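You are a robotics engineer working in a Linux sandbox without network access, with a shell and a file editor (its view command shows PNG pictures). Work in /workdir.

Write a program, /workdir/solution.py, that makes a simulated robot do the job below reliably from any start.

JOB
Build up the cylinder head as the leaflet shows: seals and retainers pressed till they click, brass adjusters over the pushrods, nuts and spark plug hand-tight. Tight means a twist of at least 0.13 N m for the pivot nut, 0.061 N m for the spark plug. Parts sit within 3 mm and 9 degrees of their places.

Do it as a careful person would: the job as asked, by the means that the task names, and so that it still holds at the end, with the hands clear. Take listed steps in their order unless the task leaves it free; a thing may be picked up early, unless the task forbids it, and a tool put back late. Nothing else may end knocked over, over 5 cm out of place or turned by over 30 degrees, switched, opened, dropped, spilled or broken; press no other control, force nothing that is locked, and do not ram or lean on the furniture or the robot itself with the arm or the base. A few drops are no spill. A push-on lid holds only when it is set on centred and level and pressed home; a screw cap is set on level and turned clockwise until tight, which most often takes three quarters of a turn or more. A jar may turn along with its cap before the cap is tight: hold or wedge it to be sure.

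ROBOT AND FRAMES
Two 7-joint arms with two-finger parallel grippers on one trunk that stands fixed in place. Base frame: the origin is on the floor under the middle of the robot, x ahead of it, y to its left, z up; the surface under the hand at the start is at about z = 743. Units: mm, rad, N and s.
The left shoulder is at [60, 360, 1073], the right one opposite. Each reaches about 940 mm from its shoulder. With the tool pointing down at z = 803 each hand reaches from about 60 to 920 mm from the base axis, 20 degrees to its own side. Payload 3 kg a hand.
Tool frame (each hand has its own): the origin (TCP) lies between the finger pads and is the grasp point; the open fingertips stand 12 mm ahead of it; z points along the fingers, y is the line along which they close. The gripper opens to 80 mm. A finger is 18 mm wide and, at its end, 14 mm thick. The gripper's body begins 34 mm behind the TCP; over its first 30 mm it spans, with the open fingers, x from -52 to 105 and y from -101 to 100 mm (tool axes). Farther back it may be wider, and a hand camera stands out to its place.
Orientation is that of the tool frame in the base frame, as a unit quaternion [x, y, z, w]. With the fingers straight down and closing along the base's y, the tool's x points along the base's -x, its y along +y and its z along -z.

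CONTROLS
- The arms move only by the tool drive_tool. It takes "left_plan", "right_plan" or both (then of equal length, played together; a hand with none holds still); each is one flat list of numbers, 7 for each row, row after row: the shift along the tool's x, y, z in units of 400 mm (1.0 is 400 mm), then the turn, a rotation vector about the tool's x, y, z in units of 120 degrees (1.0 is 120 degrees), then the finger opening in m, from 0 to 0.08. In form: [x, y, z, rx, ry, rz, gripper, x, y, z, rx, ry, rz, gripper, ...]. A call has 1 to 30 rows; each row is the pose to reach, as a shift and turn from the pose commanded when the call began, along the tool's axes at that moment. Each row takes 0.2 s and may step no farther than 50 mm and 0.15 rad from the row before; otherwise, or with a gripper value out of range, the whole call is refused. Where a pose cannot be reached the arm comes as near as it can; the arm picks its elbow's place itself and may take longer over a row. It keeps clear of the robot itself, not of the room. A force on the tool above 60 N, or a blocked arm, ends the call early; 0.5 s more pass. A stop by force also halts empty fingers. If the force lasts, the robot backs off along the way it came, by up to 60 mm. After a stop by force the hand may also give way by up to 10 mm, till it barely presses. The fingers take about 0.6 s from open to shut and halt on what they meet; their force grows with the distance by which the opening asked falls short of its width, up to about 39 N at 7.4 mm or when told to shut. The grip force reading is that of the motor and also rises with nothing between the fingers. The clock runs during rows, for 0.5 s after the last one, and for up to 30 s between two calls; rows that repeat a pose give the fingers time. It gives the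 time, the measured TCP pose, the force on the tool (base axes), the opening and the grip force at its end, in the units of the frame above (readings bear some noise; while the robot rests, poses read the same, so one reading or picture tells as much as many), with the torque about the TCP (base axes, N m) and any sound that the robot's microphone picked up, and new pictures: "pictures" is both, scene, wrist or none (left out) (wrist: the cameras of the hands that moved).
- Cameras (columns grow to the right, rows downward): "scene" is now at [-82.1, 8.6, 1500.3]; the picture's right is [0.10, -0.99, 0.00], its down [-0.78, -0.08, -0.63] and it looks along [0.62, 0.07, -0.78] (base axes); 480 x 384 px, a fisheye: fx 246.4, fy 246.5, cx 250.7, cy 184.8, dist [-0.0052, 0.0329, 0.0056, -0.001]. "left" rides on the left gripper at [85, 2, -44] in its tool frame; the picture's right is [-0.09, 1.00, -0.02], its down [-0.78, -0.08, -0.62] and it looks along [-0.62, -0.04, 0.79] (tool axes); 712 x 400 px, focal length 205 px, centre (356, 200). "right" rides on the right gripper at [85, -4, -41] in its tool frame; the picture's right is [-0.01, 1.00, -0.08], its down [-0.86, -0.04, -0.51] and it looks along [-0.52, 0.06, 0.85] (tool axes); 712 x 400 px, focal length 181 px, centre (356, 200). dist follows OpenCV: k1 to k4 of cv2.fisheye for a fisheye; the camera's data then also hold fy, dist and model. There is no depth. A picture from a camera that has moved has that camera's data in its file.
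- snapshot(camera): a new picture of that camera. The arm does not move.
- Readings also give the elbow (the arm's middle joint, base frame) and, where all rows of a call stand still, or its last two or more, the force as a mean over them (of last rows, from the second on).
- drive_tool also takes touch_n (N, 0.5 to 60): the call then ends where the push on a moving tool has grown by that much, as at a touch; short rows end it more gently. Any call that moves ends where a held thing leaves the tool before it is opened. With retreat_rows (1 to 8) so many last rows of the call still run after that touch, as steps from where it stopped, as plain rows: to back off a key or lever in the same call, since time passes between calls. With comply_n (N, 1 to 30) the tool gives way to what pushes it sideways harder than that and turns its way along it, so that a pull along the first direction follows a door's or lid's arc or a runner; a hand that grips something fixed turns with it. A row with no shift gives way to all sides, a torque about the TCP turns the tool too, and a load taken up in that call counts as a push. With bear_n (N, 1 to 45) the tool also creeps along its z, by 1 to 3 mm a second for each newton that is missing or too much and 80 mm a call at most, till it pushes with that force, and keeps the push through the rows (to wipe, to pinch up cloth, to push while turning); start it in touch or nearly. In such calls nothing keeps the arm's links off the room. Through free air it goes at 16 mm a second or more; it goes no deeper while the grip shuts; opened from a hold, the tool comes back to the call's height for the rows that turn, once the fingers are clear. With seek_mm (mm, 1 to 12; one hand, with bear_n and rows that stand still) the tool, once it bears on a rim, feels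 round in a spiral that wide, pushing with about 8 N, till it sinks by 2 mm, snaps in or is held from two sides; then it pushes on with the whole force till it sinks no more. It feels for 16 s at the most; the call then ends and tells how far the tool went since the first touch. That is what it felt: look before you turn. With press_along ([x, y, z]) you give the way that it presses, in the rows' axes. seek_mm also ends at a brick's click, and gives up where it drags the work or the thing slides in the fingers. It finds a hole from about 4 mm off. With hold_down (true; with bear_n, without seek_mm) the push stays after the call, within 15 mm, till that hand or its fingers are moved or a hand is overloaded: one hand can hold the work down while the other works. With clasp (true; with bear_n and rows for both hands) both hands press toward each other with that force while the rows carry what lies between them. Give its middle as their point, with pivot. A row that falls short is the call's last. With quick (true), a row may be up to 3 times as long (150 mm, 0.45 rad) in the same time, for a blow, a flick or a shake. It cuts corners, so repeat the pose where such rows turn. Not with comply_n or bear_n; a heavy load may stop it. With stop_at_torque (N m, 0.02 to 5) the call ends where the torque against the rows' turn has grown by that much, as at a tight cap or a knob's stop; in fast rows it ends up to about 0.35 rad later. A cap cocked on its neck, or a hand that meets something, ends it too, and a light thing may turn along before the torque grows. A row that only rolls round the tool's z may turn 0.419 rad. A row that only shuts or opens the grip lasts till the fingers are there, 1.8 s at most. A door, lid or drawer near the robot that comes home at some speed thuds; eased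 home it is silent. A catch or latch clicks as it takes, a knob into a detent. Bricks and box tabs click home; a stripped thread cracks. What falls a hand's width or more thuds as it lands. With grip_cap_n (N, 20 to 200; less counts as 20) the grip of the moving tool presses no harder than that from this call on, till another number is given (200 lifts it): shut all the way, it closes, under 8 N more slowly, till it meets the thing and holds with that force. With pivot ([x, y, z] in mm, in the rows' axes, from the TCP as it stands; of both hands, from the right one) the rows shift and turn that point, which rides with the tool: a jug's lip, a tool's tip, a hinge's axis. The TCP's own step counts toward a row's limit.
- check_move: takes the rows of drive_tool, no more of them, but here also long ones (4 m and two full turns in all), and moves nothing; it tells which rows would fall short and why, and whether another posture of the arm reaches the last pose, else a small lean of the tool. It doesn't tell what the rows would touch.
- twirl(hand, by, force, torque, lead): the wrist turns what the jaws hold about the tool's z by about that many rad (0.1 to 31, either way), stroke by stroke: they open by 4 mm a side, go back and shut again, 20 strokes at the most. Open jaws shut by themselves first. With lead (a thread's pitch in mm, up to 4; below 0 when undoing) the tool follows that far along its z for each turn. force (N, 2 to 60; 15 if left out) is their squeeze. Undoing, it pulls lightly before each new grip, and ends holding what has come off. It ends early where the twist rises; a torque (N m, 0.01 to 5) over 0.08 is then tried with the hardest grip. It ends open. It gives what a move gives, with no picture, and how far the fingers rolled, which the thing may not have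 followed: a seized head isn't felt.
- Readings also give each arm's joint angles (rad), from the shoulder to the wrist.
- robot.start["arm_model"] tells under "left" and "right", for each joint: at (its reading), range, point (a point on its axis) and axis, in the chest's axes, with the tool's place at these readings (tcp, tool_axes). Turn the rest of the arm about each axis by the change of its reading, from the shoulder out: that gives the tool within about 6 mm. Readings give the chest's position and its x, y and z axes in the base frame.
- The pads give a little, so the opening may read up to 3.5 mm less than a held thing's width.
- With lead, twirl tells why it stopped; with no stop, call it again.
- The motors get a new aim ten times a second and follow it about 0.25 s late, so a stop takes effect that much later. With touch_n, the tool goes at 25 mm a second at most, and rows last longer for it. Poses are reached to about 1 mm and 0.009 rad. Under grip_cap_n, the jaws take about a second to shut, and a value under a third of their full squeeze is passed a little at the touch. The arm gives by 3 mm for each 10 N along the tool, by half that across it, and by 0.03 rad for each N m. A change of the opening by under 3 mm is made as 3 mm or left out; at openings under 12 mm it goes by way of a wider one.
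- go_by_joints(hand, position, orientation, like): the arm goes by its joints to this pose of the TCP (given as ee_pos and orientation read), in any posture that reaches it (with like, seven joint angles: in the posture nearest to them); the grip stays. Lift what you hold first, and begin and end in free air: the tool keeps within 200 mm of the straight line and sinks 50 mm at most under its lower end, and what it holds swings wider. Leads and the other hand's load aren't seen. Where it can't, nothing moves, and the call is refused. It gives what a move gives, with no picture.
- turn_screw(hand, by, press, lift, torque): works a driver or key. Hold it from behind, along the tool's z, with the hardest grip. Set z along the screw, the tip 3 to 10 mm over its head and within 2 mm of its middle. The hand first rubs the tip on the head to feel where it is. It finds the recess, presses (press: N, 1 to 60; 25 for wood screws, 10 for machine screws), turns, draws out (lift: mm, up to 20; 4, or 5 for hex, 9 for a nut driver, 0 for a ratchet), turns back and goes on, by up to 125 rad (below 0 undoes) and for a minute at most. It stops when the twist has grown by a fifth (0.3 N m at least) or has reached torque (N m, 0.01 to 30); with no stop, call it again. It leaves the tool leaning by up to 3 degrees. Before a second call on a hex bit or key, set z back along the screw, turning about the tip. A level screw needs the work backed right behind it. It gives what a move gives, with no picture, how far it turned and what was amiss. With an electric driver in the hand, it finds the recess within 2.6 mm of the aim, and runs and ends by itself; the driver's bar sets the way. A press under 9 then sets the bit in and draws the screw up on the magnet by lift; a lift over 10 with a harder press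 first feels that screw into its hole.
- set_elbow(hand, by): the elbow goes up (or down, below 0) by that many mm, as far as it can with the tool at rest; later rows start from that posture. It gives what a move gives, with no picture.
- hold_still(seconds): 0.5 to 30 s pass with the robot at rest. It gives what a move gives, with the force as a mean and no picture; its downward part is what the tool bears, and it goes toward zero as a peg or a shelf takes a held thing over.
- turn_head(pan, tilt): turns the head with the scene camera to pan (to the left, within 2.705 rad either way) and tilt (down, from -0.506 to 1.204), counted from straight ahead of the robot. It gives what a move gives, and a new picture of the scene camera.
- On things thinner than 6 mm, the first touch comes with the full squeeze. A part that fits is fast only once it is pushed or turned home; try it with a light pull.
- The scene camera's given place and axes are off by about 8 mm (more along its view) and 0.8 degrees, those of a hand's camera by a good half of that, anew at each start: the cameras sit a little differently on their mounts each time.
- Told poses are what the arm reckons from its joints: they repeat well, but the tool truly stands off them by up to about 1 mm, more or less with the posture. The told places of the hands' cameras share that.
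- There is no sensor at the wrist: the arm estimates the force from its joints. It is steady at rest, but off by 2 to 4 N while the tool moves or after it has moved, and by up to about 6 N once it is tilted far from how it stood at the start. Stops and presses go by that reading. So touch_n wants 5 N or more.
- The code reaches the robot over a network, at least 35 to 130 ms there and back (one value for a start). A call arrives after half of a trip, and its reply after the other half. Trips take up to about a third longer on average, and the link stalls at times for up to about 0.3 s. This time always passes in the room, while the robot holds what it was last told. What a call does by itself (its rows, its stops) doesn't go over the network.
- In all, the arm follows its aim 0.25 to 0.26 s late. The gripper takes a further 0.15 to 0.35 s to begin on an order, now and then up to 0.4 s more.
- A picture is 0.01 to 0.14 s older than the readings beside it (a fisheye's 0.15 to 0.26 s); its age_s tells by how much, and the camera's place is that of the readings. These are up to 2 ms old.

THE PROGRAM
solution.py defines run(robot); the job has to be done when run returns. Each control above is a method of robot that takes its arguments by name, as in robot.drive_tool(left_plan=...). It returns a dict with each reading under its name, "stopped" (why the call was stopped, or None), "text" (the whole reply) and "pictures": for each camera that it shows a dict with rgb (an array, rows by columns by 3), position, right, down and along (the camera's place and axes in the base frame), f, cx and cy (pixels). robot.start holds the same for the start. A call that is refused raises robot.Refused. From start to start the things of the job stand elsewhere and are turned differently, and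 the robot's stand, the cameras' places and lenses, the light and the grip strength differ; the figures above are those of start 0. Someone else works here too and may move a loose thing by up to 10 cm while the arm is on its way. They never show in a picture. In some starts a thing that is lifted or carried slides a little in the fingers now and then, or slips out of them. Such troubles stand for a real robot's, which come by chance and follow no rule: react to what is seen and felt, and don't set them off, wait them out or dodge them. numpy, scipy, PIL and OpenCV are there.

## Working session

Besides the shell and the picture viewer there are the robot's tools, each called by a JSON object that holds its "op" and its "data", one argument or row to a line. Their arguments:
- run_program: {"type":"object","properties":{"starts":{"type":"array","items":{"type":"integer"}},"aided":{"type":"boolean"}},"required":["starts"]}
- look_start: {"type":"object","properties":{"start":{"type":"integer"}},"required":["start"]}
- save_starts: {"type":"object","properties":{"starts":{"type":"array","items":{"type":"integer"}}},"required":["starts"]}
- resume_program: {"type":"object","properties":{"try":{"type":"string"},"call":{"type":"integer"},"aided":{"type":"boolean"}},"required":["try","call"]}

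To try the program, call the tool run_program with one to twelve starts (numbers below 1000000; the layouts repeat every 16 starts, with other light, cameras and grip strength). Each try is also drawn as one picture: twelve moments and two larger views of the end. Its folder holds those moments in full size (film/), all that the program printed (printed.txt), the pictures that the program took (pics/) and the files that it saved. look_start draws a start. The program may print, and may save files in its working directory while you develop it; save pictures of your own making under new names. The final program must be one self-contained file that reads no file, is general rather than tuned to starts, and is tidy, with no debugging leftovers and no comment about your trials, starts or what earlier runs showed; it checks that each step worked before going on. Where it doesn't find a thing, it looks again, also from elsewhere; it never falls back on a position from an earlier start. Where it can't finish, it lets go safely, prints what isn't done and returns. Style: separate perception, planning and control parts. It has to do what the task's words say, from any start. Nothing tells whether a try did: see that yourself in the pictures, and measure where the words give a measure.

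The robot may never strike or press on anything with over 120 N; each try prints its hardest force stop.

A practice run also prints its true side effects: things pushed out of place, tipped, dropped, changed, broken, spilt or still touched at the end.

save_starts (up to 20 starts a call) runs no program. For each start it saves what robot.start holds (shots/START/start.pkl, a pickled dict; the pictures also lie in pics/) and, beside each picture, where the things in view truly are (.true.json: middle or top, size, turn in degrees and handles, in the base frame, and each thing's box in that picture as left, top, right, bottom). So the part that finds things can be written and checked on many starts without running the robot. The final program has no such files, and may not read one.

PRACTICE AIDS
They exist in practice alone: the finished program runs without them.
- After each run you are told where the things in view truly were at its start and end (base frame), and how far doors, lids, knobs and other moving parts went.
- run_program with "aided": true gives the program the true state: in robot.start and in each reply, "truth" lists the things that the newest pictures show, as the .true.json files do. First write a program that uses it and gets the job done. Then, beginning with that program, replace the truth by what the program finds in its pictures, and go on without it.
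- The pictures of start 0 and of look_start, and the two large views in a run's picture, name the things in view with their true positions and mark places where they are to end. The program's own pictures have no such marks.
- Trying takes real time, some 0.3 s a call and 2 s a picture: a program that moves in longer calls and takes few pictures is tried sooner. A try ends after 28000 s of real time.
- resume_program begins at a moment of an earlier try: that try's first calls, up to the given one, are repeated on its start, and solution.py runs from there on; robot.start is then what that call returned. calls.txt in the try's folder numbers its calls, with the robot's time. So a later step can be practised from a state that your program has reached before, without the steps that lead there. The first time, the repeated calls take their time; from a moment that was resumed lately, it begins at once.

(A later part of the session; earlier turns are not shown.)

{"op": "run_program", "data": {
  "starts": [49,51,53,55,61,62,64,68,72,76],
  "aided": true
}}

```text
start 49: the program ran to its end; ended at 428 s after 207 calls; force stops 0; side effects: none; picture: runs/017_start49/film.png
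truly, at the start (base frame, mm): pushrod middle [546.0, -192.0, 786.0], turned 92.0 degrees; rocker arm middle [320.0, -147.0, 745.0], turned -171.0 degrees; valve spring middle [600.0, -12.0, 749.0], turned 30.0 degrees; pushrod middle [549.0, -244.0, 786.0], turned 92.0 degrees; rocker arm middle [283.0, 263.0, 745.0], turned -103.0 degrees; stem seal middle [471.0, -244.0, 741.0], turned 67.0 degrees; spring retainer middle [436.0, 257.0, 740.0], turned -80.0 degrees; pivot nut middle [469.0, -137.0, 742.0], turned -84.0 degrees; stem seal middle [500.0, 224.0, 741.0], turned 12.0 degrees; spring retainer middle [610.0, 70.0, 740.0], turned 47.0 degrees; pivot nut middle [707.0, 264.0, 742.0], turned 54.0 degrees; spark plug middle [623.0, -350.0, 746.0], turned -177.0 degrees; leaflet middle [740.0, -10.0, 859.0], turned -87.0 degrees
truly, at the end (base frame, mm): valve spring middle [364.0, 186.0, 749.0], turned -50.0 degrees; pushrod middle [546.0, -192.0, 786.0], turned 92.0 degrees; rocker arm middle [320.0, -147.0, 745.0], turned -171.0 degrees; valve spring middle [600.0, -12.0, 749.0], turned 30.0 degrees; pushrod middle [549.0, -244.0, 786.0], turned 92.0 degrees; rocker arm middle [283.0, 263.0, 745.0], turned -103.0 degrees; stem seal middle [469.0, 47.0, 830.0], turned 74.0 degrees; spring retainer middle [436.0, 257.0, 740.0], turned -80.0 degrees; pivot nut middle [469.0, -137.0, 742.0], turned -84.0 degrees; stem seal middle [338.0, 19.0, 741.0], turned -85.0 degrees; pivot nut middle [707.0, 264.0, 742.0], turned 54.0 degrees; spark plug middle [623.0, -350.0, 746.0], turned -177.0 degrees
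seal: the seal is not where it was; trying again
seal: the seal slipped out of the fingers; trying again
Stopped: the seal could not be fitted
Not done: seal, spring, spring, retainer, retainer, pushrod, pushrod, rocker, rocker, nut, nut, plug

start 51: the program ran to its end; ended at 1027 s after 255 calls; force stops 0; side effects: none; picture: runs/017_start51/film.png
truly, at the start (base frame, mm): valve spring middle [431.0, 25.0, 751.0], turned 43.0 degrees; pushrod middle [661.0, -319.0, 785.0], turned 86.0 degrees; rocker arm middle [449.0, -228.0, 747.0], turned -71.0 degrees; valve spring middle [602.0, 173.0, 751.0], turned -129.0 degrees; pushrod middle [658.0, -367.0, 785.0], turned 86.0 degrees; rocker arm middle [571.0, -440.0, 747.0], turned 58.0 degrees; stem seal middle [540.0, -293.0, 744.0], turned -17.0 degrees; spring retainer middle [465.0, 123.0, 742.0], turned 35.0 degrees; pivot nut middle [712.0, 8.0, 745.0], turned -126.0 degrees; stem seal middle [530.0, -38.0, 744.0], turned 169.0 degrees; spring retainer middle [573.0, -285.0, 742.0], turned -44.0 degrees; pivot nut middle [650.0, 146.0, 745.0], turned -71.0 degrees; spark plug middle [516.0, -405.0, 748.0], turned 1.0 degrees; leaflet middle [864.0, -157.0, 864.0], turned -90.0 degrees
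truly, at the end (base frame, mm): valve spring middle [610.0, -114.0, 830.0], turned 42.0 degrees; pushrod middle [662.0, -76.0, 812.0], turned 82.0 degrees; rocker arm middle [637.0, -74.0, 862.0], turned -94.0 degrees; valve spring middle [612.0, -72.0, 830.0], turned -129.0 degrees; pushrod middle [659.0, -118.0, 812.0], turned 78.0 degrees; rocker arm middle [635.0, -116.0, 862.0], turned -94.0 degrees; spring retainer middle [610.0, -114.0, 847.0], turned 36.0 degrees; pivot nut middle [638.0, -74.0, 870.0], turned 46.0 degrees; spring retainer middle [613.0, -72.0, 847.0], turned -54.0 degrees; pivot nut middle [635.0, -116.0, 870.0], turned 77.0 degrees; spark plug middle [631.0, -168.0, 838.0], turned 177.0 degrees
The cylinder head is built up.

start 53: the program ran to its end; ended at 839 s after 331 calls; force stops 0; side effects: none; picture: runs/017_start53/film.png
truly, at the start (base frame, mm): valve spring middle [543.0, -18.0, 750.0], turned 2.0 degrees; pushrod middle [706.0, -358.0, 784.0], turned 83.0 degrees; rocker arm middle [621.0, -346.0, 746.0], turned 66.0 degrees; valve spring middle [669.0, 123.0, 750.0], turned -71.0 degrees; pushrod middle [700.0, -405.0, 784.0], turned 83.0 degrees; rocker arm middle [502.0, -159.0, 746.0], turned 2.0 degrees; stem seal middle [547.0, -143.0, 742.0], turned 122.0 degrees; spring retainer middle [606.0, -284.0, 741.0], turned -19.0 degrees; pivot nut middle [647.0, -422.0, 743.0], turned 94.0 degrees; stem seal middle [577.0, 27.0, 742.0], turned 177.0 degrees; pivot nut middle [557.0, -272.0, 743.0], turned 111.0 degrees; spark plug middle [670.0, -247.0, 765.0], turned -44.0 degrees
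truly, at the end (base frame, mm): valve spring middle [665.0, -150.0, 829.0], turned 5.0 degrees; pushrod middle [706.0, -358.0, 784.0], turned 83.0 degrees; rocker arm middle [621.0, -346.0, 746.0], turned 66.0 degrees; valve spring middle [670.0, -108.0, 829.0], turned -72.0 degrees; pushrod middle [700.0, -405.0, 784.0], turned 83.0 degrees; rocker arm middle [502.0, -159.0, 746.0], turned 2.0 degrees; spring retainer middle [606.0, -284.0, 741.0], turned -19.0 degrees; pivot nut middle [647.0, -422.0, 743.0], turned 94.0 degrees; pivot nut middle [557.0, -272.0, 743.0], turned 111.0 degrees; spark plug middle [670.0, -247.0, 765.0], turned -44.0 degrees
spring: it is not on the head; trying again
Stopped: the spring could not be fitted
Not done: spring, retainer, retainer, pushrod, pushrod, rocker, rocker, nut, nut, plug

start 55: the program ran to its end; ended at 729 s after 247 calls; force stops 0; side effects: none; picture: runs/017_start55/film.png
truly, at the start (base frame, mm): valve spring middle [509.0, 83.0, 752.0], turned -84.0 degrees; pushrod middle [635.0, -382.0, 788.0], turned 81.0 degrees; rocker arm middle [560.0, 165.0, 747.0], turned 166.0 degrees; valve spring middle [635.0, -38.0, 752.0], turned -13.0 degrees; pushrod middle [627.0, -432.0, 788.0], turned 81.0 degrees; rocker arm middle [701.0, -12.0, 747.0], turned 102.0 degrees; stem seal middle [488.0, -224.0, 743.0], turned -131.0 degrees; spring retainer middle [504.0, 183.0, 742.0], turned 164.0 degrees; pivot nut middle [529.0, -326.0, 744.0], turned -165.0 degrees; spring retainer middle [694.0, -400.0, 742.0], turned -60.0 degrees; pivot nut middle [454.0, 142.0, 744.0], turned 100.0 degrees; spark plug middle [586.0, -448.0, 748.0], turned 67.0 degrees
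truly, at the end (base frame, mm): valve spring middle [598.0, -176.0, 835.0], turned 16.0 degrees; pushrod middle [658.0, -140.0, 816.0], turned 84.0 degrees; rocker arm middle [632.0, -136.0, 869.0], turned -97.0 degrees; valve spring middle [604.0, -132.0, 835.0], turned 51.0 degrees; pushrod middle [650.0, -184.0, 816.0], turned 98.0 degrees; rocker arm middle [625.0, -180.0, 869.0], turned -99.0 degrees; spring retainer middle [605.0, -132.0, 853.0], turned 164.0 degrees; pivot nut middle [546.0, -290.0, 745.0], turned 150.0 degrees; spring retainer middle [598.0, -176.0, 853.0], turned 129.0 degrees; pivot nut middle [631.0, -136.0, 877.0], turned -12.0 degrees; spark plug middle [586.0, -448.0, 748.0], turned 67.0 degrees
spring: the spring slipped out of the fingers; trying again
nut: the nut slipped out of the fingers; trying again
Stopped: a nut lies where the hands cannot get at it
Not done: nut, plug

start 61: the program ran to its end; ended at 1131 s after 300 calls; force stops 0; side effects: none; picture: runs/017_start61/film.png
truly, at the start (base frame, mm): valve spring middle [406.0, 20.0, 752.0], turned -131.0 degrees; pushrod middle [680.0, -87.0, 790.0], turned 104.0 degrees; rocker arm middle [684.0, 42.0, 766.0], turned 86.0 degrees; valve spring middle [418.0, 170.0, 752.0], turned 29.0 degrees; pushrod middle [692.0, -138.0, 790.0], turned 104.0 degrees; rocker arm middle [367.0, 249.0, 747.0], turned -18.0 degrees; spring retainer middle [475.0, 409.0, 742.0], turned -72.0 degrees; pivot nut middle [592.0, -130.0, 745.0], turned 79.0 degrees; stem seal middle [557.0, 421.0, 744.0], turned -20.0 degrees; spring retainer middle [377.0, 361.0, 742.0], turned -19.0 degrees; pivot nut middle [489.0, 41.0, 745.0], turned -116.0 degrees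; spark plug middle [447.0, 327.0, 749.0], turned -107.0 degrees
truly, at the end (base frame, mm): valve spring middle [557.0, 132.0, 839.0], turned -131.0 degrees; rocker arm middle [596.0, 94.0, 874.0], turned -76.0 degrees; valve spring middle [568.0, 88.0, 839.0], turned 29.0 degrees; pushrod middle [622.0, 101.0, 819.0], turned 108.0 degrees; rocker arm middle [584.0, 139.0, 874.0], turned -76.0 degrees; spring retainer middle [557.0, 132.0, 858.0], turned -72.0 degrees; pivot nut middle [584.0, 139.0, 883.0], turned -159.0 degrees; spring retainer middle [568.0, 87.0, 858.0], turned -20.0 degrees; pivot nut middle [595.0, 94.0, 883.0], turned -37.0 degrees; spark plug middle [608.0, 38.0, 848.0], turned -2.0 degrees
plug: the plug is not where it was; trying again
The cylinder head is built up.

start 62: the program ran to its end; ended at 1129 s after 290 calls; force stops 0; side effects: none; picture: runs/017_start62/film.png
truly, at the start (base frame, mm): valve spring middle [389.0, -141.0, 761.0], turned 105.0 degrees; pushrod middle [592.0, -333.0, 799.0], turned 78.0 degrees; rocker arm middle [522.0, 241.0, 757.0], turned 119.0 degrees; valve spring middle [470.0, 96.0, 761.0], turned -150.0 degrees; pushrod middle [576.0, -411.0, 799.0], turned 80.0 degrees; rocker arm middle [417.0, -265.0, 757.0], turned -90.0 degrees; stem seal middle [666.0, -323.0, 753.0], turned -69.0 degrees; spring retainer middle [573.0, 17.0, 752.0], turned 104.0 degrees; pivot nut middle [450.0, -459.0, 754.0], turned -50.0 degrees; stem seal middle [434.0, -108.0, 753.0], turned -27.0 degrees; spring retainer middle [582.0, 94.0, 752.0], turned 24.0 degrees; pivot nut middle [459.0, 209.0, 754.0], turned -73.0 degrees; spark plug middle [645.0, -454.0, 758.0], turned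 -146.0 degrees
truly, at the end (base frame, mm): valve spring middle [552.0, -155.0, 848.0], turned 106.0 degrees; pushrod middle [606.0, -164.0, 829.0], turned 78.0 degrees; rocker arm middle [580.0, -159.0, 883.0], turned -100.0 degrees; valve spring middle [560.0, -109.0, 848.0], turned -150.0 degrees; pushrod middle [615.0, -118.0, 829.0], turned 80.0 degrees; rocker arm middle [586.0, -113.0, 883.0], turned -100.0 degrees; stem seal middle [560.0, -109.0, 844.0], turned -69.0 degrees; spring retainer middle [552.0, -155.0, 867.0], turned 154.0 degrees; pivot nut middle [587.0, -114.0, 892.0], turned 30.0 degrees; stem seal middle [552.0, -155.0, 844.0], turned -27.0 degrees; spring retainer middle [560.0, -109.0, 867.0], turned 24.0 degrees; pivot nut middle [579.0, -159.0, 892.0], turned -44.0 degrees; spark plug middle [569.0, -216.0, 857.0], turned -161.0 degrees
spring: the spring is not where it was; trying again
The cylinder head is built up.

start 64: the program ran to its end; ended at 1146 s after 278 calls; force stops 0; side effects: none; picture: runs/017_start64/film.png
truly, at the start (base frame, mm): valve spring middle [592.0, 136.0, 757.0], turned -175.0 degrees; pushrod middle [610.0, -399.0, 792.0], turned 81.0 degrees; rocker arm middle [459.0, -197.0, 752.0], turned -168.0 degrees; valve spring middle [583.0, 79.0, 757.0], turned 162.0 degrees; pushrod middle [602.0, -448.0, 792.0], turned 81.0 degrees; rocker arm middle [489.0, -491.0, 752.0], turned 91.0 degrees; stem seal middle [685.0, -46.0, 749.0], turned -167.0 degrees; spring retainer middle [410.0, -453.0, 748.0], turned 67.0 degrees; pivot nut middle [487.0, -112.0, 750.0], turned -60.0 degrees; spring retainer middle [642.0, 17.0, 748.0], turned -92.0 degrees; pivot nut middle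 [684.0, -13.0, 750.0], turned -133.0 degrees; spark plug middle [391.0, -372.0, 754.0], turned 16.0 degrees
truly, at the end (base frame, mm): valve spring middle [585.0, -148.0, 838.0], turned 155.0 degrees; pushrod middle [628.0, -200.0, 820.0], turned 82.0 degrees; rocker arm middle [603.0, -196.0, 871.0], turned -99.0 degrees; valve spring middle [578.0, -191.0, 838.0], turned -168.0 degrees; pushrod middle [636.0, -157.0, 820.0], turned 81.0 degrees; rocker arm middle [611.0, -153.0, 871.0], turned -99.0 degrees; spring retainer middle [585.0, -148.0, 856.0], turned 67.0 degrees; pivot nut middle [603.0, -195.0, 879.0], turned -120.0 degrees; spring retainer middle [578.0, -191.0, 856.0], turned -92.0 degrees; pivot nut middle [610.0, -152.0, 879.0], turned 178.0 degrees; spark plug middle [594.0, -248.0, 847.0], turned 104.0 degrees
The cylinder head is built up.

start 68: the program ran to its end; ended at 1119 s after 255 calls; force stops 0; side effects: none; picture: runs/017_start68/film.png
truly, at the start (base frame, mm): valve spring middle [726.0, -303.0, 754.0], turned 171.0 degrees; pushrod middle [709.0, -360.0, 788.0], turned 96.0 degrees; rocker arm middle [493.0, -186.0, 750.0], turned -139.0 degrees; valve spring middle [507.0, -106.0, 754.0], turned 97.0 degrees; pushrod middle [698.0, -429.0, 788.0], turned 83.0 degrees; rocker arm middle [500.0, -459.0, 750.0], turned -145.0 degrees; spring retainer middle [623.0, 58.0, 745.0], turned -110.0 degrees; pivot nut middle [552.0, -84.0, 748.0], turned 31.0 degrees; stem seal middle [459.0, -344.0, 747.0], turned -128.0 degrees; spring retainer middle [593.0, -564.0, 745.0], turned -14.0 degrees; pivot nut middle [558.0, 10.0, 748.0], turned -115.0 degrees; spark plug middle [470.0, -270.0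, 751.0], turned -9.0 degrees
truly, at the end (base frame, mm): valve spring middle [665.0, -173.0, 831.0], turned 16.0 degrees; pushrod middle [718.0, -139.0, 814.0], turned 99.0 degrees; rocker arm middle [693.0, -136.0, 862.0], turned -97.0 degrees; valve spring middle [669.0, -133.0, 831.0], turned 97.0 degrees; pushrod middle [713.0, -180.0, 814.0], turned 86.0 degrees; rocker arm middle [688.0, -177.0, 862.0], turned -97.0 degrees; stem seal middle [670.0, -133.0, 828.0], turned 151.0 degrees; spring retainer middle [670.0, -133.0, 848.0], turned -110.0 degrees; pivot nut middle [689.0, -177.0, 870.0], turned 31.0 degrees; spring retainer middle [665.0, -174.0, 848.0], turned -15.0 degrees; pivot nut middle [694.0, -136.0, 870.0], turned -89.0 degrees; spark plug middle [682.0, -227.0, 840.0], turned 166.0 degrees
seal: the seal is not where it was; trying again
The cylinder head is built up.

start 72: the program ran to its end; ended at 1089 s after 236 calls; force stops 0; side effects: none; picture: runs/017_start72/film.png
truly, at the start (base frame, mm): valve spring middle [679.0, 241.0, 750.0], turned -150.0 degrees; pushrod middle [769.0, -224.0, 784.0], turned 91.0 degrees; rocker arm middle [570.0, 185.0, 746.0], turned -14.0 degrees; valve spring middle [542.0, 294.0, 750.0], turned -80.0 degrees; pushrod middle [770.0, -272.0, 784.0], turned 91.0 degrees; rocker arm middle [580.0, -298.0, 746.0], turned -150.0 degrees; stem seal middle [607.0, -211.0, 742.0], turned -115.0 degrees; spring retainer middle [515.0, 78.0, 741.0], turned -88.0 degrees; pivot nut middle [581.0, -63.0, 743.0], turned 30.0 degrees; stem seal middle [807.0, -316.0, 742.0], turned 13.0 degrees; spring retainer middle [877.0, 277.0, 741.0], turned 174.0 degrees; pivot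 nut middle [623.0, 216.0, 743.0], turned -104.0 degrees; spark plug middle [692.0, -264.0, 747.0], turned -163.0 degrees
truly, at the end (base frame, mm): valve spring middle [700.0, 19.0, 829.0], turned -150.0 degrees; pushrod middle [749.0, -23.0, 811.0], turned 92.0 degrees; rocker arm middle [723.0, 19.0, 860.0], turned -89.0 degrees; valve spring middle [700.0, -24.0, 829.0], turned -81.0 degrees; pushrod middle [748.0, 19.0, 811.0], turned 113.0 degrees; rocker arm middle [724.0, -23.0, 860.0], turned -89.0 degrees; spring retainer middle [699.0, 18.0, 846.0], turned -87.0 degrees; pivot nut middle [725.0, -23.0, 869.0], turned -61.0 degrees; spring retainer middle [700.0, -24.0, 846.0], turned 174.0 degrees; pivot nut middle [724.0, 19.0, 869.0], turned 176.0 degrees; spark plug middle [726.0, -75.0, 837.0], turned 15.0 degrees
The cylinder head is built up.

start 76: the program ran to its end; ended at 450 s after 175 calls; force stops 0; side effects: none; picture: runs/017_start76/film.png
truly, at the start (base frame, mm): valve spring middle [567.0, 314.0, 747.0], turned 8.0 degrees; pushrod middle [778.0, -191.0, 784.0], turned 86.0 degrees; rocker arm middle [599.0, 3.0, 742.0], turned -74.0 degrees; valve spring middle [549.0, 115.0, 747.0], turned -170.0 degrees; pushrod middle [774.0, -243.0, 784.0], turned 86.0 degrees; rocker arm middle [626.0, -221.0, 742.0], turned -86.0 degrees; stem seal middle [719.0, 263.0, 738.0], turned 167.0 degrees; spring retainer middle [533.0, -258.0, 737.0], turned -56.0 degrees; pivot nut middle [600.0, 123.0, 739.0], turned 150.0 degrees; stem seal middle [594.0, 211.0, 738.0], turned -60.0 degrees; spring retainer middle [792.0, 403.0, 737.0], turned 117.0 degrees; pivot nut middle [764.0, -352.0, 739.0], turned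 -60.0 degrees; spark plug middle [518.0, -132.0, 743.0], turned -178.0 degrees
truly, at the end (base frame, mm): valve spring middle [728.0, 56.0, 833.0], turned 8.0 degrees; pushrod middle [866.0, -192.0, 735.0], turned 89.0 degrees; rocker arm middle [599.0, 3.0, 742.0], turned -74.0 degrees; valve spring middle [724.0, 9.0, 833.0], turned -170.0 degrees; pushrod middle [783.0, 52.0, 814.0], turned 89.0 degrees; rocker arm middle [626.0, -221.0, 742.0], turned -86.0 degrees; spring retainer middle [725.0, 9.0, 852.0], turned -55.0 degrees; pivot nut middle [600.0, 123.0, 739.0], turned 150.0 degrees; spring retainer middle [729.0, 56.0, 852.0], turned 116.0 degrees; pivot nut middle [764.0, -352.0, 739.0], turned -60.0 degrees; spark plug middle [518.0, -132.0, 743.0], turned -178.0 degrees
pushrod: it is not on the head; trying again
pushrod: it did not go in; trying again
pushrod: the pushrod is not where it was; trying again
Stopped: a pushrod lies where the hands cannot get at it
Not done: pushrod, pushrod, rocker, rocker, nut, nut, plug
```

```bash
cd /workdir && wc -l src/* && cat src/j_job.py
```

```text
   242 src/a_geometry.py
   102 src/b_models.py
   221 src/c_fit.py
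   136 src/d_scene.py
   297 src/e_parts.py
   104 src/e_sight.py
   102 src/f_reach.py
   105 src/g_plan.py
   279 src/g_ways.py
   188 src/h_arm.py
   113 src/i_crew.py
   280 src/j_job.py
  2169 total
# ======================================================================================
# Control: the job
# ======================================================================================

TRIES = 16


class Fitter:
    """Fits the parts one by one, and checks each step before the next."""

    def __init__(self, robot):
        self.crew = Crew(robot)
        self.todo = list(PLACES)
        self.fast = False  # whether the part that was set in last has clicked or come tight
        self.last_seen = None  # of a part that has gone missing
        self.taken_from = None  # the stance at which the held part was gripped, and the level it stood on

    @property
    def bench(self):
        return self.crew.bench

    @property
    def arm(self):
        return self.crew.arm

    def loose(self, kind):
        return [part for part in self.bench.loose if part.kind == kind]

    def missing(self):
        known = Counter(part.kind for part in self.bench.loose + self.bench.fitted)
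        return list((Counter(kind for kind, _ in PLACES) - known).elements())

    def build(self):
        self.crew.survey([kind for kind, _ in PLACES])
        if self.missing():
            self.crew.search(self.missing())
        while self.todo:
            if self.todo[0][0] == "pushrod":
                self.persist(self.free_later_parts)
            self.persist(self.advance, *self.todo[0])
            self.todo.pop(0)

    def persist(self, step, *arguments):
        """Repeat a step, with a recovery after each setback, till it tells that it is done."""
        for _ in range(TRIES):
            try:
                self.recover()
                if step(*arguments):
                    return
            except Setback as setback:
                print(f"{self.todo[0][0]}: {setback}; trying again")
        raise Impasse(f"the {self.todo[0][0]} could not be fitted")

    def recover(self):
        """Come to an empty hand and to knowing where the parts are."""
        self.empty_hand()
        if self.last_seen is not None:
            near, self.last_seen = self.last_seen, None
            self.crew.search(self.missing(), near)

    def empty_hand(self):
        """Put a part that is still held back where it was, or else on a free spot."""
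        arm = self.arm
        if arm.lost_its_load:
            self.last_seen, arm.held = arm.pose.p, None
        if arm.held:
            home, level = self.taken_from
            self.crew.travel(home.moved(Z * 42))
            if arm.insert(home.p[2], 12):
                return self.let_go(level)
            for stance in self.crew.planner().set_downs(arm.hand, arm.held, arm.opening, home.tilt):
                return self.put_down(stance)
            raise Setback("there is no room to put it down")

    def advance(self, kind, spot):
        """Take the next step with a part; gives True once it is seen in its place and is fast."""
        fitting = FITTINGS[kind]
        if len(self.bench.fitted) + len(self.todo) == len(PLACES):
            self.fit(kind, spot)
            return False
        self.inspect(spot)
        if self.fast:
            return True
        self.fast = self.tighten(kind, spot) if fitting.thread else self.press_home(kind, spot)
        return False

    def fit(self, kind, spot):
        """Set a part of the kind in at the spot, or else find one or make one easier to take."""
        planners = {part: self.crew.planner(part) for part in self.loose(kind)}
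        for part, planner in planners.items():
            if way := self.crew.first_followable(planner.direct_ways(part, spot)):
                self.pick(part, way[0])
                return self.set_in(spot, way[1].yaw)
        for part, planner in planners.items():
            if way := self.crew.first_followable(planner.relay_ways(part, spot)):
                self.pick(part, way[0])
                return self.put_down(way[1])
        return self.rake(next(iter(planners))) if planners else self.crew.search(self.missing())

    def free_later_parts(self):
        """While a pushrod is still at hand, rake out the parts that the fingers cannot get at."""
        for part in self.bench.loose:
            if part.kind != "pushrod" and not any(self.crew.planner(part).grasps(part)):
                self.rake(part)
                return False
        return True

    def look_at(self, part, view):
        seen = sighted(view, part, self.bench)
        if seen is None:
            self.bench.loose.remove(part)
            self.last_seen = part.middle
            raise Setback(f"the {part.kind} is not where it was")
        return seen

    def pick(self, part, grasp):
        arm = self.crew.use(grasp.hand)
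        views = [self.crew.look(grasp.stance.moved(Z * LOOK_RISE), grasp.opening)]
        seen = self.look_at(part, views[0])
        stance = following(grasp.stance, part, seen)
        part.body = seen.body
        if abs(stance.yaw - grasp.stance.yaw) > 1:
            raise Setback(f"the {part.kind} lies the other way round")
        if arm.feel(stance.moved(Z * (LOOK_RISE - 10)), stance, stride=5, picture=True) > 3.5:
            self.crew.rise()
            raise Setback("the fingers met something")
        _, part.body = refit(views + [arm.view()], part.body, (1, 1, 0.8), (2, 1.5), self.bench.obstacles(but=part))
        arm.shut()
        if not -3.5 < arm.opening - grasp.width < 3.5:
            arm.release(grasp.opening)
            self.crew.rise()
            raise Setback("the grip missed")
        self.bench.loose.remove(part)
        arm.held, self.taken_from = squeezed(arm.view(), part), (arm.stance, part.shell[:, 2].min())

    def put_down(self, stance):
        self.crew.travel(stance.moved(Z * 20))
        self.arm.feel(stance.moved(-Z * 8), stride=3)
        self.let_go(self.bench.level)

    def let_go(self, level):
        arm = self.arm
        self.bench.loose.append(come_to_rest(arm.held.carried(arm.pose), level))
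        arm.release(arm.opening + 11)
        self.crew.rise()

    def line_up(self, spot, yaw):
        """Bring the held part just over its stem or bore; gives the stance that will seat it."""
        arm, head, fitting = self.arm, self.bench.head, FITTINGS[self.arm.held.kind]
        over = Z * ((fitting.mouth - fitting.seated) * head.scale + HOVER)
        for _ in range(2):
            seat = seat_stance(arm.hand, arm.held, head, spot, yaw)
            self.crew.travel(seat.moved(over + 14 * Z))
            arm.feel(seat.moved(over), picture=True)
            view, before = arm.view(), arm.held
            arm.held = after_carrying(view, before)
            if arm.held is before:
                break
            print(f"the {before.kind} has slid in the fingers")
            yaws = [stance.yaw for stance in self.crew.planner().seatings(arm.hand, arm.held, spot)]
            if not yaws:
                raise Setback("it sits awry in the fingers")
            yaw = min(yaws, key=lambda other: abs(other - seat.yaw))
        seat = seat_stance(arm.hand, arm.held, head_in_view(view, self.bench, arm.held.carried(view.tool)), spot, yaw)
        arm.feel(seat.moved(over - 2 * Z), stride=1)
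        return seat

    def set_in(self, spot, yaw):
        arm, kind = self.arm, self.arm.held.kind
        fitting, head = FITTINGS[kind], self.bench.head
        seat, clicks, went_in = self.line_up(spot, yaw), arm.clicks, False
        with suppress(Setback):
            went_in = arm.insert(seat.p[2], min((fitting.mouth - fitting.seated) / 2 + 0.3, 5.0))
        if not (went_in or arm.clicks > clicks or arm.lost_its_load):
            raise Setback("it did not go in")
        self.bench.fitted.append(seated_part(head, kind, spot, fitting.seated))
        arm.release(fitting.width * head.scale + RELEASE)
        self.fast = arm.clicks > clicks if fitting.straddle else not fitting.thread

    def inspect(self, spot):
        """Make sure by eye that the part that was set in last sits as it should by now."""
        bench, part, seen = self.bench, self.bench.fitted[-1], None
        fitting = FITTINGS[part.kind]
        home = seated_part(bench.head, part.kind, spot, fitting.final)
        due = home if self.fast else seated_part(bench.head, part.kind, spot, fitting.seated)
        self.crew.rise()
        for stance in self.crew.planner().inspection_stances(self.arm.hand, home.middle, self.arm.stance.yaw):
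            seen = seen_on_head(self.crew.look(stance, 50), bench, home) or seen
            if seen and sits_well(seen, due, 2.5 if self.fast else 5.5):
                part.body = due.body
                return
        if seen and fitting.thread:
            self.fast = False
            return
        bench.fitted.pop()
        if seen:
            bench.loose.insert(0, seen)
            raise Setback("it sits askew or too high")
        self.last_seen = home.middle
        raise Setback("it is not on the head")

    def press_home(self, kind, spot):
        """Press on the part's top with both fingertips; gives whether it has clicked."""
        part, fitting, scale = self.bench.fitted[-1], FITTINGS[kind], self.bench.head.scale
        top, wide = [*spot, fitting.seated + 2 * middle_of(kind)[2]], fitting.straddle * scale + 9
        yaws = dict.fromkeys(HANDS, self.arm.stance.yaw)
        hand, stance = self.crew.planner(part).working_stance(self.bench.head.place(top), wide, yaws)
        arm = self.crew.use(hand)
        head, clicks = head_in_view(self.crew.look(stance.moved(Z * 30), wide), self.bench), arm.clicks
        if arm.feel(replace(stance, p=head.place(top) + Z * (FINGER_TIP + 3))) > 4:
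            raise Setback("the fingers met something")
        arm.release(fitting.straddle * scale + 1.2)
        arm.press(51, 8)
        return arm.clicks > clicks

    def tighten(self, kind, spot):
        """Screw a nut or the plug down from above; gives whether it came tight."""
        head, fitting, thread = self.bench.head, FITTINGS[kind], FITTINGS[kind].thread
        opening, tips = fitting.width * head.scale + 12, head.place([*spot, thread.tips])
        yaws = {hand: easy_yaw(hand, tips) for hand in HANDS}
        hand, stance = self.crew.planner(self.bench.fitted[-1]).working_stance(tips, opening, yaws)
        arm = self.crew.use(hand)
        head = head_in_view(self.crew.look(stance.moved(Z * 30), opening), self.bench)
        left, lead = fitting.seated - fitting.final, thread.pitch * head.scale
        for _ in range(6):
            tips = head.place([*spot, thread.tips + np.clip(left, 0, 2 * thread.pitch)])
            if arm.feel(replace(stance, p=tips + Z * FINGER_TIP)) > 4:
                raise Setback("the fingers met something")
            turned, tight = arm.twirl(4 * np.pi, 1.6 * thread.tight, lead)
            left -= thread.pitch * turned / (2 * np.pi)
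            if tight:
                arm.twirl(1.5, 2.2 * thread.tight, lead)
                return True
        return False

    def rake(self, part):
        """Nudge a part out into the open with a pushrod, and put that back."""
        planner = self.crew.planner(part)
        options = ((grasp, stroke[0], rod) for rod in self.loose("pushrod")
                   for grasp in self.crew.planner(rod).rod_grasps(rod)
                   if (stroke := planner.rake_stroke(part, grasp.hand, grasp.held)))
        option = self.crew.first_followable(options)
        if option is None:
            raise Impasse(f"a {part.kind} lies where the hands cannot get at it")
        grasp, lookout, rod = option
        self.pick(rod, grasp)
        arm = self.arm
        for _ in range(20):
            part.body = self.look_at(part, self.crew.look(lookout.moved(Z * 30))).body
            stroke = not any(planner.grasps(part, [0], [ROOMY])) and planner.rake_stroke(part, arm.hand, arm.held)
            if not stroke:
                break
            start, lookout = stroke
            self.crew.travel(start.moved(Z * 30))
            if arm.feel(start, stride=5) < 4:
                height = arm.pose.p[2] + 2 * bool(arm.reply["stopped"] or arm.force[2] > TOUCH)
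                left = arm.feel(start.at_height(height), lookout.at_height(height), stride=5)
                part.body = part.carried(Pose(max(STROKE - left, 0) * unit(lookout.p - start.p))).body
        self.empty_hand()

    def withdraw(self):
        """Put down what is still held, and take the hands away from the work."""
        if self.bench:
            with suppress(Setback, Impasse):
                self.empty_hand()
        with suppress(Setback):
            self.crew.travel(rest_stance(self.arm.hand))


def run(robot):
    fitter = Fitter(robot)
    try:
        fitter.build()
    except (Impasse, Setback, robot.Refused) as trouble:
        print(f"Stopped: {trouble}")
    fitter.withdraw()
    if fitter.todo:
        print("Not done:", ", ".join(kind for kind, _ in fitter.todo))
    else:
        print("The cylinder head is built up.")
```

```bash
cd /workdir && cat src/g_ways.py
```

```text
# ======================================================================================
# Planning: how each part gets to its place
# ======================================================================================


@dataclass(frozen=True)
class Thread:
    pitch: float
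    tight: float  # N m
    tips: float  # lowest height of the fingertips while they turn


@dataclass(frozen=True)
class Fitting:
    """How a kind of part is held and where it goes; heights are of its underside, in the head frame."""

    width: float  # between the fingers
    tips: float  # height of the fingertips on the upright part
    spots: tuple
    mouth: float  # where it first meets its stem or bore
    seated: float  # where it ends when it has been set in
    final: float
    steepest: float = 19.0  # tilt of the hand, in degrees, with which it may be set in
    straddle: float = None  # for parts that click: the width of the stem beside which the fingertips press
    thread: Thread = None


def both_sides(x):
    return tuple((x, y) for y in SIDES)


# In the leaflet's order.
FITTINGS = {
    "seal": Fitting(12.4, 4.0, both_sides(VALVE_X), VALVE_TOP, 4.3, 3.1, straddle=8.3),
    "spring": Fitting(20.5, 12.0, both_sides(VALVE_X), VALVE_TOP, -0.6, -0.6),
    "retainer": Fitting(21.5, 0.3, both_sides(VALVE_X), VALVE_TOP, 27.0, 26.4, straddle=11.0),
    "pushrod": Fitting(6.0, 72.0, both_sides(PUSHROD_X), GUIDE_TOP, -50.5, -50.5, 56.0),
    "rocker": Fitting(16.0, 1.0, both_sides(0.0), STUD_TOP, 36.9, 36.9, 33.0),
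    "nut": Fitting(13.8, 3.5, both_sides(0.0), STUD_TOP, 53.6, 48.0, thread=Thread(1.0, 0.13, 56.7)),
    "plug": Fitting(13.0, 45.0, ((0.0, PLUG_Y),), BOSS_TOP, -5.8, -13.4, 56.0, thread=Thread(1.25, 0.061, 36.0)),
}
PLACES = [(kind, spot) for kind, fitting in FITTINGS.items() for spot in fitting.spots]
LOOK_RISE, HOVER, RELEASE = 50.0, 5.0, 7.5
STROKE = 16.0


@dataclass(frozen=True)
class Grasp:
    hand: str
    stance: Stance
    width: float
    opening: float
    held: Part  # in the tool frame


def seated_part(head, kind, spot, height):
    return Part(kind, Body(SHAPES[kind], Pose(head.place([*spot, height]), head.pose.R), head.scale))


def sits_well(seen, due, leeway):
    """Whether a part stands no more than leeway over where it is due, and a rocker straight."""
    skew = heading(due.body.pose.R.T @ seen.body.pose.R[:, 0]) * (seen.kind == "rocker")
    return seen.middle[2] - due.middle[2] < leeway and abs(skew) < rad(5)


def upright_tilt(held):
    """The hand's tilt at which the part in it stands upright."""
    axis = held.body.pose.R[:, 2]
    return np.arctan2(axis[0], -axis[2]) if abs(axis[1]) < 0.5 else np.pi


def holding_at(hand, held, origin, yaw, tilt):
    """The stance that brings the held part's origin to a point."""
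    return stance_for(hand, origin - attitude(yaw, tilt) @ held.body.pose.p, yaw, tilt)


def seat_stance(hand, held, head, spot, yaw):
    """The stance near a yaw that holds a part upright on its seat, a rocker pointing at the pushrod."""
    tilt = upright_tilt(held)
    if held.kind == "rocker":
        yaw = heading(head.pose.R[:, 0]) - heading(attitude(0, tilt) @ held.body.pose.R[:, 0])
    return holding_at(hand, held, head.place([*spot, FITTINGS[held.kind].seated]), yaw, tilt)


def following(stance, old, new):
    """A stance moved along with a resting part from its old to its new pose."""
    change = new.body.pose @ old.body.pose.inverse()
    return Stance(change.apply(stance.p), stance.yaw + heading(change.R[:, 0]), stance.tilt)


def strain(hand, stance):
    """A cost for stances near the limits of the arm."""
    twist, length = abs(stance.yaw - easy_yaw(hand, stance.p)), stretch(hand, stance)
    return max(twist - 2.2, 0) + max(length - 660, 0) / 40 + max(260 - length, 0) / 60


def grip_lines(part):
    """(cost, centre, yaw, width) of the level lines along which fingers can close on a part."""
    body, axes = part.body, part.body.pose.R
    width, along = FITTINGS[part.kind].width * body.scale, heading(axes[:, 0])
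    if part.kind == "rocker":
        width = np.ptp(part.shell @ np.cross(Z, axes[:, 0]))
        lines = [(abs(x) / 8, part.middle + x * axes[:, 0], 0, width) for x in (0, -8, 8, -14, 16)]
        lines += [(3 + abs(a) / 8, part.middle, 90 + a, np.ptp(part.shell @ axes[:, 0])) for a in (0, -8, 8)]
    elif part.lying:
        along, hold = heading(axes[:, 2]), {"plug": 47.0, "pushrod": 76.0}.get(part.kind)
        lines = [(0.0, body.place(Z * hold) if hold else part.middle, 0, width)]
        lines += [(3 + abs(a) / 8, part.middle, 90 + a, np.ptp(part.shell @ axes[:, 2])) for a in (0, -8, 8)]
    else:
        askew = {a: abs(wrap(a, 60)) * (part.kind == "nut") for a in range(0, 180, 10)}
        lines = [(askew[a] / 10 + abs(x) / 3, part.middle + turn(Z * (along + rad(a))) @ X * x, a, width)
                 for a in askew for x in (0, -4, 4) if askew[a] < 25]
    return [(cost, centre, along + rad(a + half), width)
            for cost, centre, a, width in lines for half in (0, 180) if width < 76]


def ways_to_grip(part, tilts):
    """(cost, stance, width) of the grips on a resting part."""
    tips = part.shell[:, 2].min() + (0.8 if part.lying else FITTINGS[part.kind].tips * part.body.scale)
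    for (cost, centre, yaw, width), degrees in itertools.product(grip_lines(part), tilts):
        tilt = rad(degrees)
        tcp = centre + turn(Z * yaw) @ X * 6 * np.sin(tilt) * (not part.lying)
        height = tips + FINGER_TIP * np.cos(tilt) + 8 * abs(np.sin(tilt))
        yield cost + abs(degrees) / 10, Stance(tcp, yaw, tilt).at_height(height), width


class Planner:
    """Plans the handling of one part among all the other things."""

    TILTS = (0, -6, 6, -12, 12, -18, 18, -24, 24, 32, 38, 45)

    def __init__(self, bench, cameras, part=None, active=None):
        self.bench, self.cameras, self.active = bench, cameras, active
        self.room = Room(bench, cameras, but=part)
        self.facing = heading(bench.head.pose.R[:, 0])

    def in_sight(self, hand, stance, part):
        eye, top = stance.pose.apply(self.cameras[hand].p), part.middle * [1, 1, 0] + Z * part.shell[:, 2].max()
        return not any(body.hides(eye, top[None]).any() for body in self.bench.fixed)

    def grasps(self, part, tilts=TILTS, margins=(ROOMY, TIGHT)):
        """Feasible grasps of a resting part: roomy and easy ones, and those of the active hand, first."""
        options = []
        for (cost, grip, width), hand in itertools.product(ways_to_grip(part, tilts), HANDS):
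            stance = stance_for(hand, grip.p, grip.yaw, grip.tilt)
            if in_reach(hand, stance):
                cost += strain(hand, stance) + 0.15 * abs(stance.yaw - self.facing) + 0.3 * (hand != self.active)
                options += [(cost + 1.5 * (margin == TIGHT), hand, stance, width, margin) for margin in margins]
        for _, hand, stance, width, margin in sorted(options, key=lambda option: option[0]):
            opening = min(width + (9 if margin == TIGHT else 18), 80.0)
            if (self.room.admits(hand, stance, opening, margin, LOOK_RISE)
                    and self.in_sight(hand, stance.moved(Z * LOOK_RISE * (margin == TIGHT)), part)):
                yield Grasp(hand, stance, width, opening, part.carried(stance.pose.inverse()))

    def seatings(self, hand, held, spot):
        """Feasible stances in which the hand holds a part seated at a spot of the head."""
        head, fitting = self.bench.head, FITTINGS[held.kind]
        yaws = self.facing + rad(np.arange(0, 360, 360 if held.kind == "rocker" else 15))
        stances = [seat_stance(hand, held, head, spot, yaw) for yaw in yaws]
        options = [(strain(hand, s) + 0.5 * abs(s.yaw - self.facing) + extra, s, margin)
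                   for s in stances for extra, margin in ((0, ROOMY), (0.1 + abs(s.tilt), SNUG))]
        rise = (fitting.mouth - fitting.seated) * head.scale + HOVER
        for _, stance, margin in sorted(options, key=lambda option: option[0]):
            if self.room.admits(hand, stance, fitting.width * head.scale + RELEASE, margin, rise):
                yield stance

    def direct_ways(self, part, spot, margins=(ROOMY, TIGHT)):
        """Pairs of a grasp and a seating with which a part goes straight to its place."""
        fitting, hopeless = FITTINGS[part.kind], set()
        tilts = [t for t in self.TILTS if abs(t - 90 * part.lying) <= fitting.steepest]
        for grasp in self.grasps(part, tilts, margins):
            tilt, held = round(np.degrees(upright_tilt(grasp.held))), grasp.held.body.pose
            key = grasp.hand, tilt, round(held.p[0]), part.kind == "rocker" and held.R[0, 0] > 0
            if abs(tilt) <= fitting.steepest and grasp.width < 30 and key not in hopeless:
                seatings = list(itertools.islice(self.seatings(grasp.hand, grasp.held, spot), 3))
                yield from ((grasp, seating) for seating in seatings)
                if not seatings:
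                    hopeless.add(key)

    @cached_property
    def free_spots(self):
        """Bare spots well within the table, those that suit both hands first."""
        frame, disc = self.bench.head.pose.at_height(self.bench.level + 1), Round(40, 0, 1).shell(12)
        spots = frame.apply(grid(span(200, 40), span(320, 40), 0)).reshape(-1, 3)
        spots = [s for s in spots if self.bench.overhang(s) < -50 and self.room.relief.headroom(s + disc, WIDE) > 0]
        return sorted(spots, key=lambda s: max(norm(s - shoulder) for shoulder in SHOULDER.values()))[:10]

    def set_downs(self, hand, held, width, tilt):
        """Stances with a given tilt that rest a held part on a free spot."""
        for place, degrees in itertools.product(self.free_spots, (0, 45, -45, 90, -90, 135, -135, 180)):
            yaw = self.facing + rad(degrees)
            turned = held.carried(Pose(R=attitude(yaw, tilt)))
            stance = stance_for(hand, place - turned.middle, yaw, tilt)
            stance = stance.at_height(self.bench.level - turned.shell[:, 2].min())
            if strain(hand, stance) < 0.2 and self.room.admits(hand, stance, min(width + 12, 80), ROOMY, LOOK_RISE):
                yield stance

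    def improves(self, part, released, spot):
        """Whether a part that is let go ends fit to be taken to its place, or at least more upright."""
        after = come_to_rest(released, self.bench.level)
        if after.body.pose.R[2] @ released.body.pose.R[2] < 0.85 or np.ptp(after.shell[:, 2]) > 32:
            return False
        return after.body.pose.R[2, 2] > part.body.pose.R[2, 2] + 0.5 or any(self.direct_ways(after, spot, [ROOMY]))

    def relay_ways(self, part, spot):
        """Pairs of a grasp and a stance that sets the part down where or how it can be gripped better."""
        hopeless = set()
        tumbled = part.kind not in ("plug", "pushrod") and part.body.pose.R[2, 2] < 0.5
        for righting in (True, False)[not tumbled:]:
            for grasp in self.grasps(part, (45, -24, -18) if righting else self.TILTS):
                tilt = rad(-21 if grasp.stance.tilt > 0 else 45) if righting else grasp.stance.tilt
                key = grasp.hand, round(tilt, 2), round(grasp.width), righting and upright_tilt(grasp.held) > 0
                if key not in hopeless:
                    stances = (s for s in self.set_downs(grasp.hand, grasp.held, grasp.width, tilt)
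                               if tumbled > righting or self.improves(part, grasp.held.carried(s.pose), spot))
                    stances = list(itertools.islice(stances, 2))
                    yield from ((grasp, stance) for stance in stances)
                    if not stances:
                        hopeless.add(key)

    def inspection_stances(self, hand, point, yaw):
        """Stances close over a point on the head, from several sides."""
        for degrees in (0, 40, -40, 80, -80):
            stance = stance_for(hand, point, yaw + rad(degrees))
            stance = stance.at_height(self.room.safe_height(hand, stance, 50, None))
            if in_reach(hand, stance, slack=-5):
                yield stance

    def search_stances(self, hand, point):
        """Stances from which a hand sees the ground round a point from three sides."""
        for degrees in (0, -80 * SIDE[hand], 60 * SIDE[hand]):
            yaw = self.facing + rad(degrees)
            stance = stance_for(hand, point - 30 * turn(Z * yaw) @ X, yaw).at_height(self.bench.level + 170)
            stance = brought_in_reach(hand, stance)
            stance = stance.at_height(max(stance.p[2], self.room.safe_height(hand, stance, 80, None)))
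            if in_reach(hand, stance):
                yield stance

    def working_stance(self, point, opening, yaws):
        """A hand and its upright stance with the fingertips at a point, with a yaw as near to its own in yaws as can be."""
        options = [(strain(hand, stance) + abs(change) / 90 + 0.8 * (hand != self.active), hand, stance)
                   for hand, change in itertools.product(HANDS, span(180, 15))
                   for stance in [stance_for(hand, point + Z * FINGER_TIP, yaws[hand] + rad(change))]]
        options.sort(key=lambda option: option[0])
        return next((o[1:] for o in options if self.room.admits(*o[1:], opening, SNUG, 30)), options[0][1:])

    def rod_grasps(self, rod):
        """A grasp of a standing pushrod for each hand and for a few tilts."""
        for tilt, hand in itertools.product((0, 12, -12, 24, -24) * (not rod.lying), HANDS):
            yield from itertools.islice((g for g in self.grasps(rod, [tilt]) if g.hand == hand), 1)

    def rake_stroke(self, part, hand, rod):
        """Two stances between which a held pushrod nudges a part toward where it can be gripped."""
        part = come_to_rest(part, part.middle[2] - self.room.relief.headroom(part.middle[None], 0))
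        outline = part.shell * [1, 1, 0] + Z * (part.shell[:, 2].min() + 4)
        outline += 0.15 * (part.middle - outline) * [1, 1, 0]
        directions = [turn(Z * (self.facing + rad(degrees))) @ X for degrees in range(0, 360, 15)]
        strokes = [(d, self.stroke_along(part, d, hand, rod)) for d in directions]
        for distance in range(10, 260, 10):
            strokes = [(d, s) for d, s in strokes if s and self.room.relief.headroom(outline + distance * d, 0) > 0]
            for direction, stroke in strokes:
                if (in_reach(hand, stroke[0].moved(distance * direction), slack=-10)
                        and any(self.grasps(part.carried(Pose(distance * direction)), [0], [ROOMY]))):
                    return stroke
        return None

    def stroke_along(self, part, direction, hand, rod):
        track = part.middle - np.outer(np.arange(50), direction)
        behind = track[np.argmax(part.body.distance(track) > 6)] * [1, 1, 0] + Z * (part.shell[:, 2].min() + 2.5)
        stances = [holding_at(hand, rod, behind, self.facing + rad(d), upright_tilt(rod)) for d in range(0, 360, 15)]
        stances.sort(key=lambda s: strain(hand, s) + 0.15 * abs(s.yaw - self.facing))
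        for margin, start in itertools.product((ROOMY, TIGHT), stances):
            stroke = start, start.moved((STROKE + 3) * direction)
            if (all(self.room.admits(hand, s, 6, margin, 30) and self.room.admits(hand, s, 6, SNUG, held=rod) for s in stroke)
                    and self.in_sight(hand, stroke[1].moved(30 * Z), part.carried(Pose(STROKE * direction)))):
                return stroke
        return None
```

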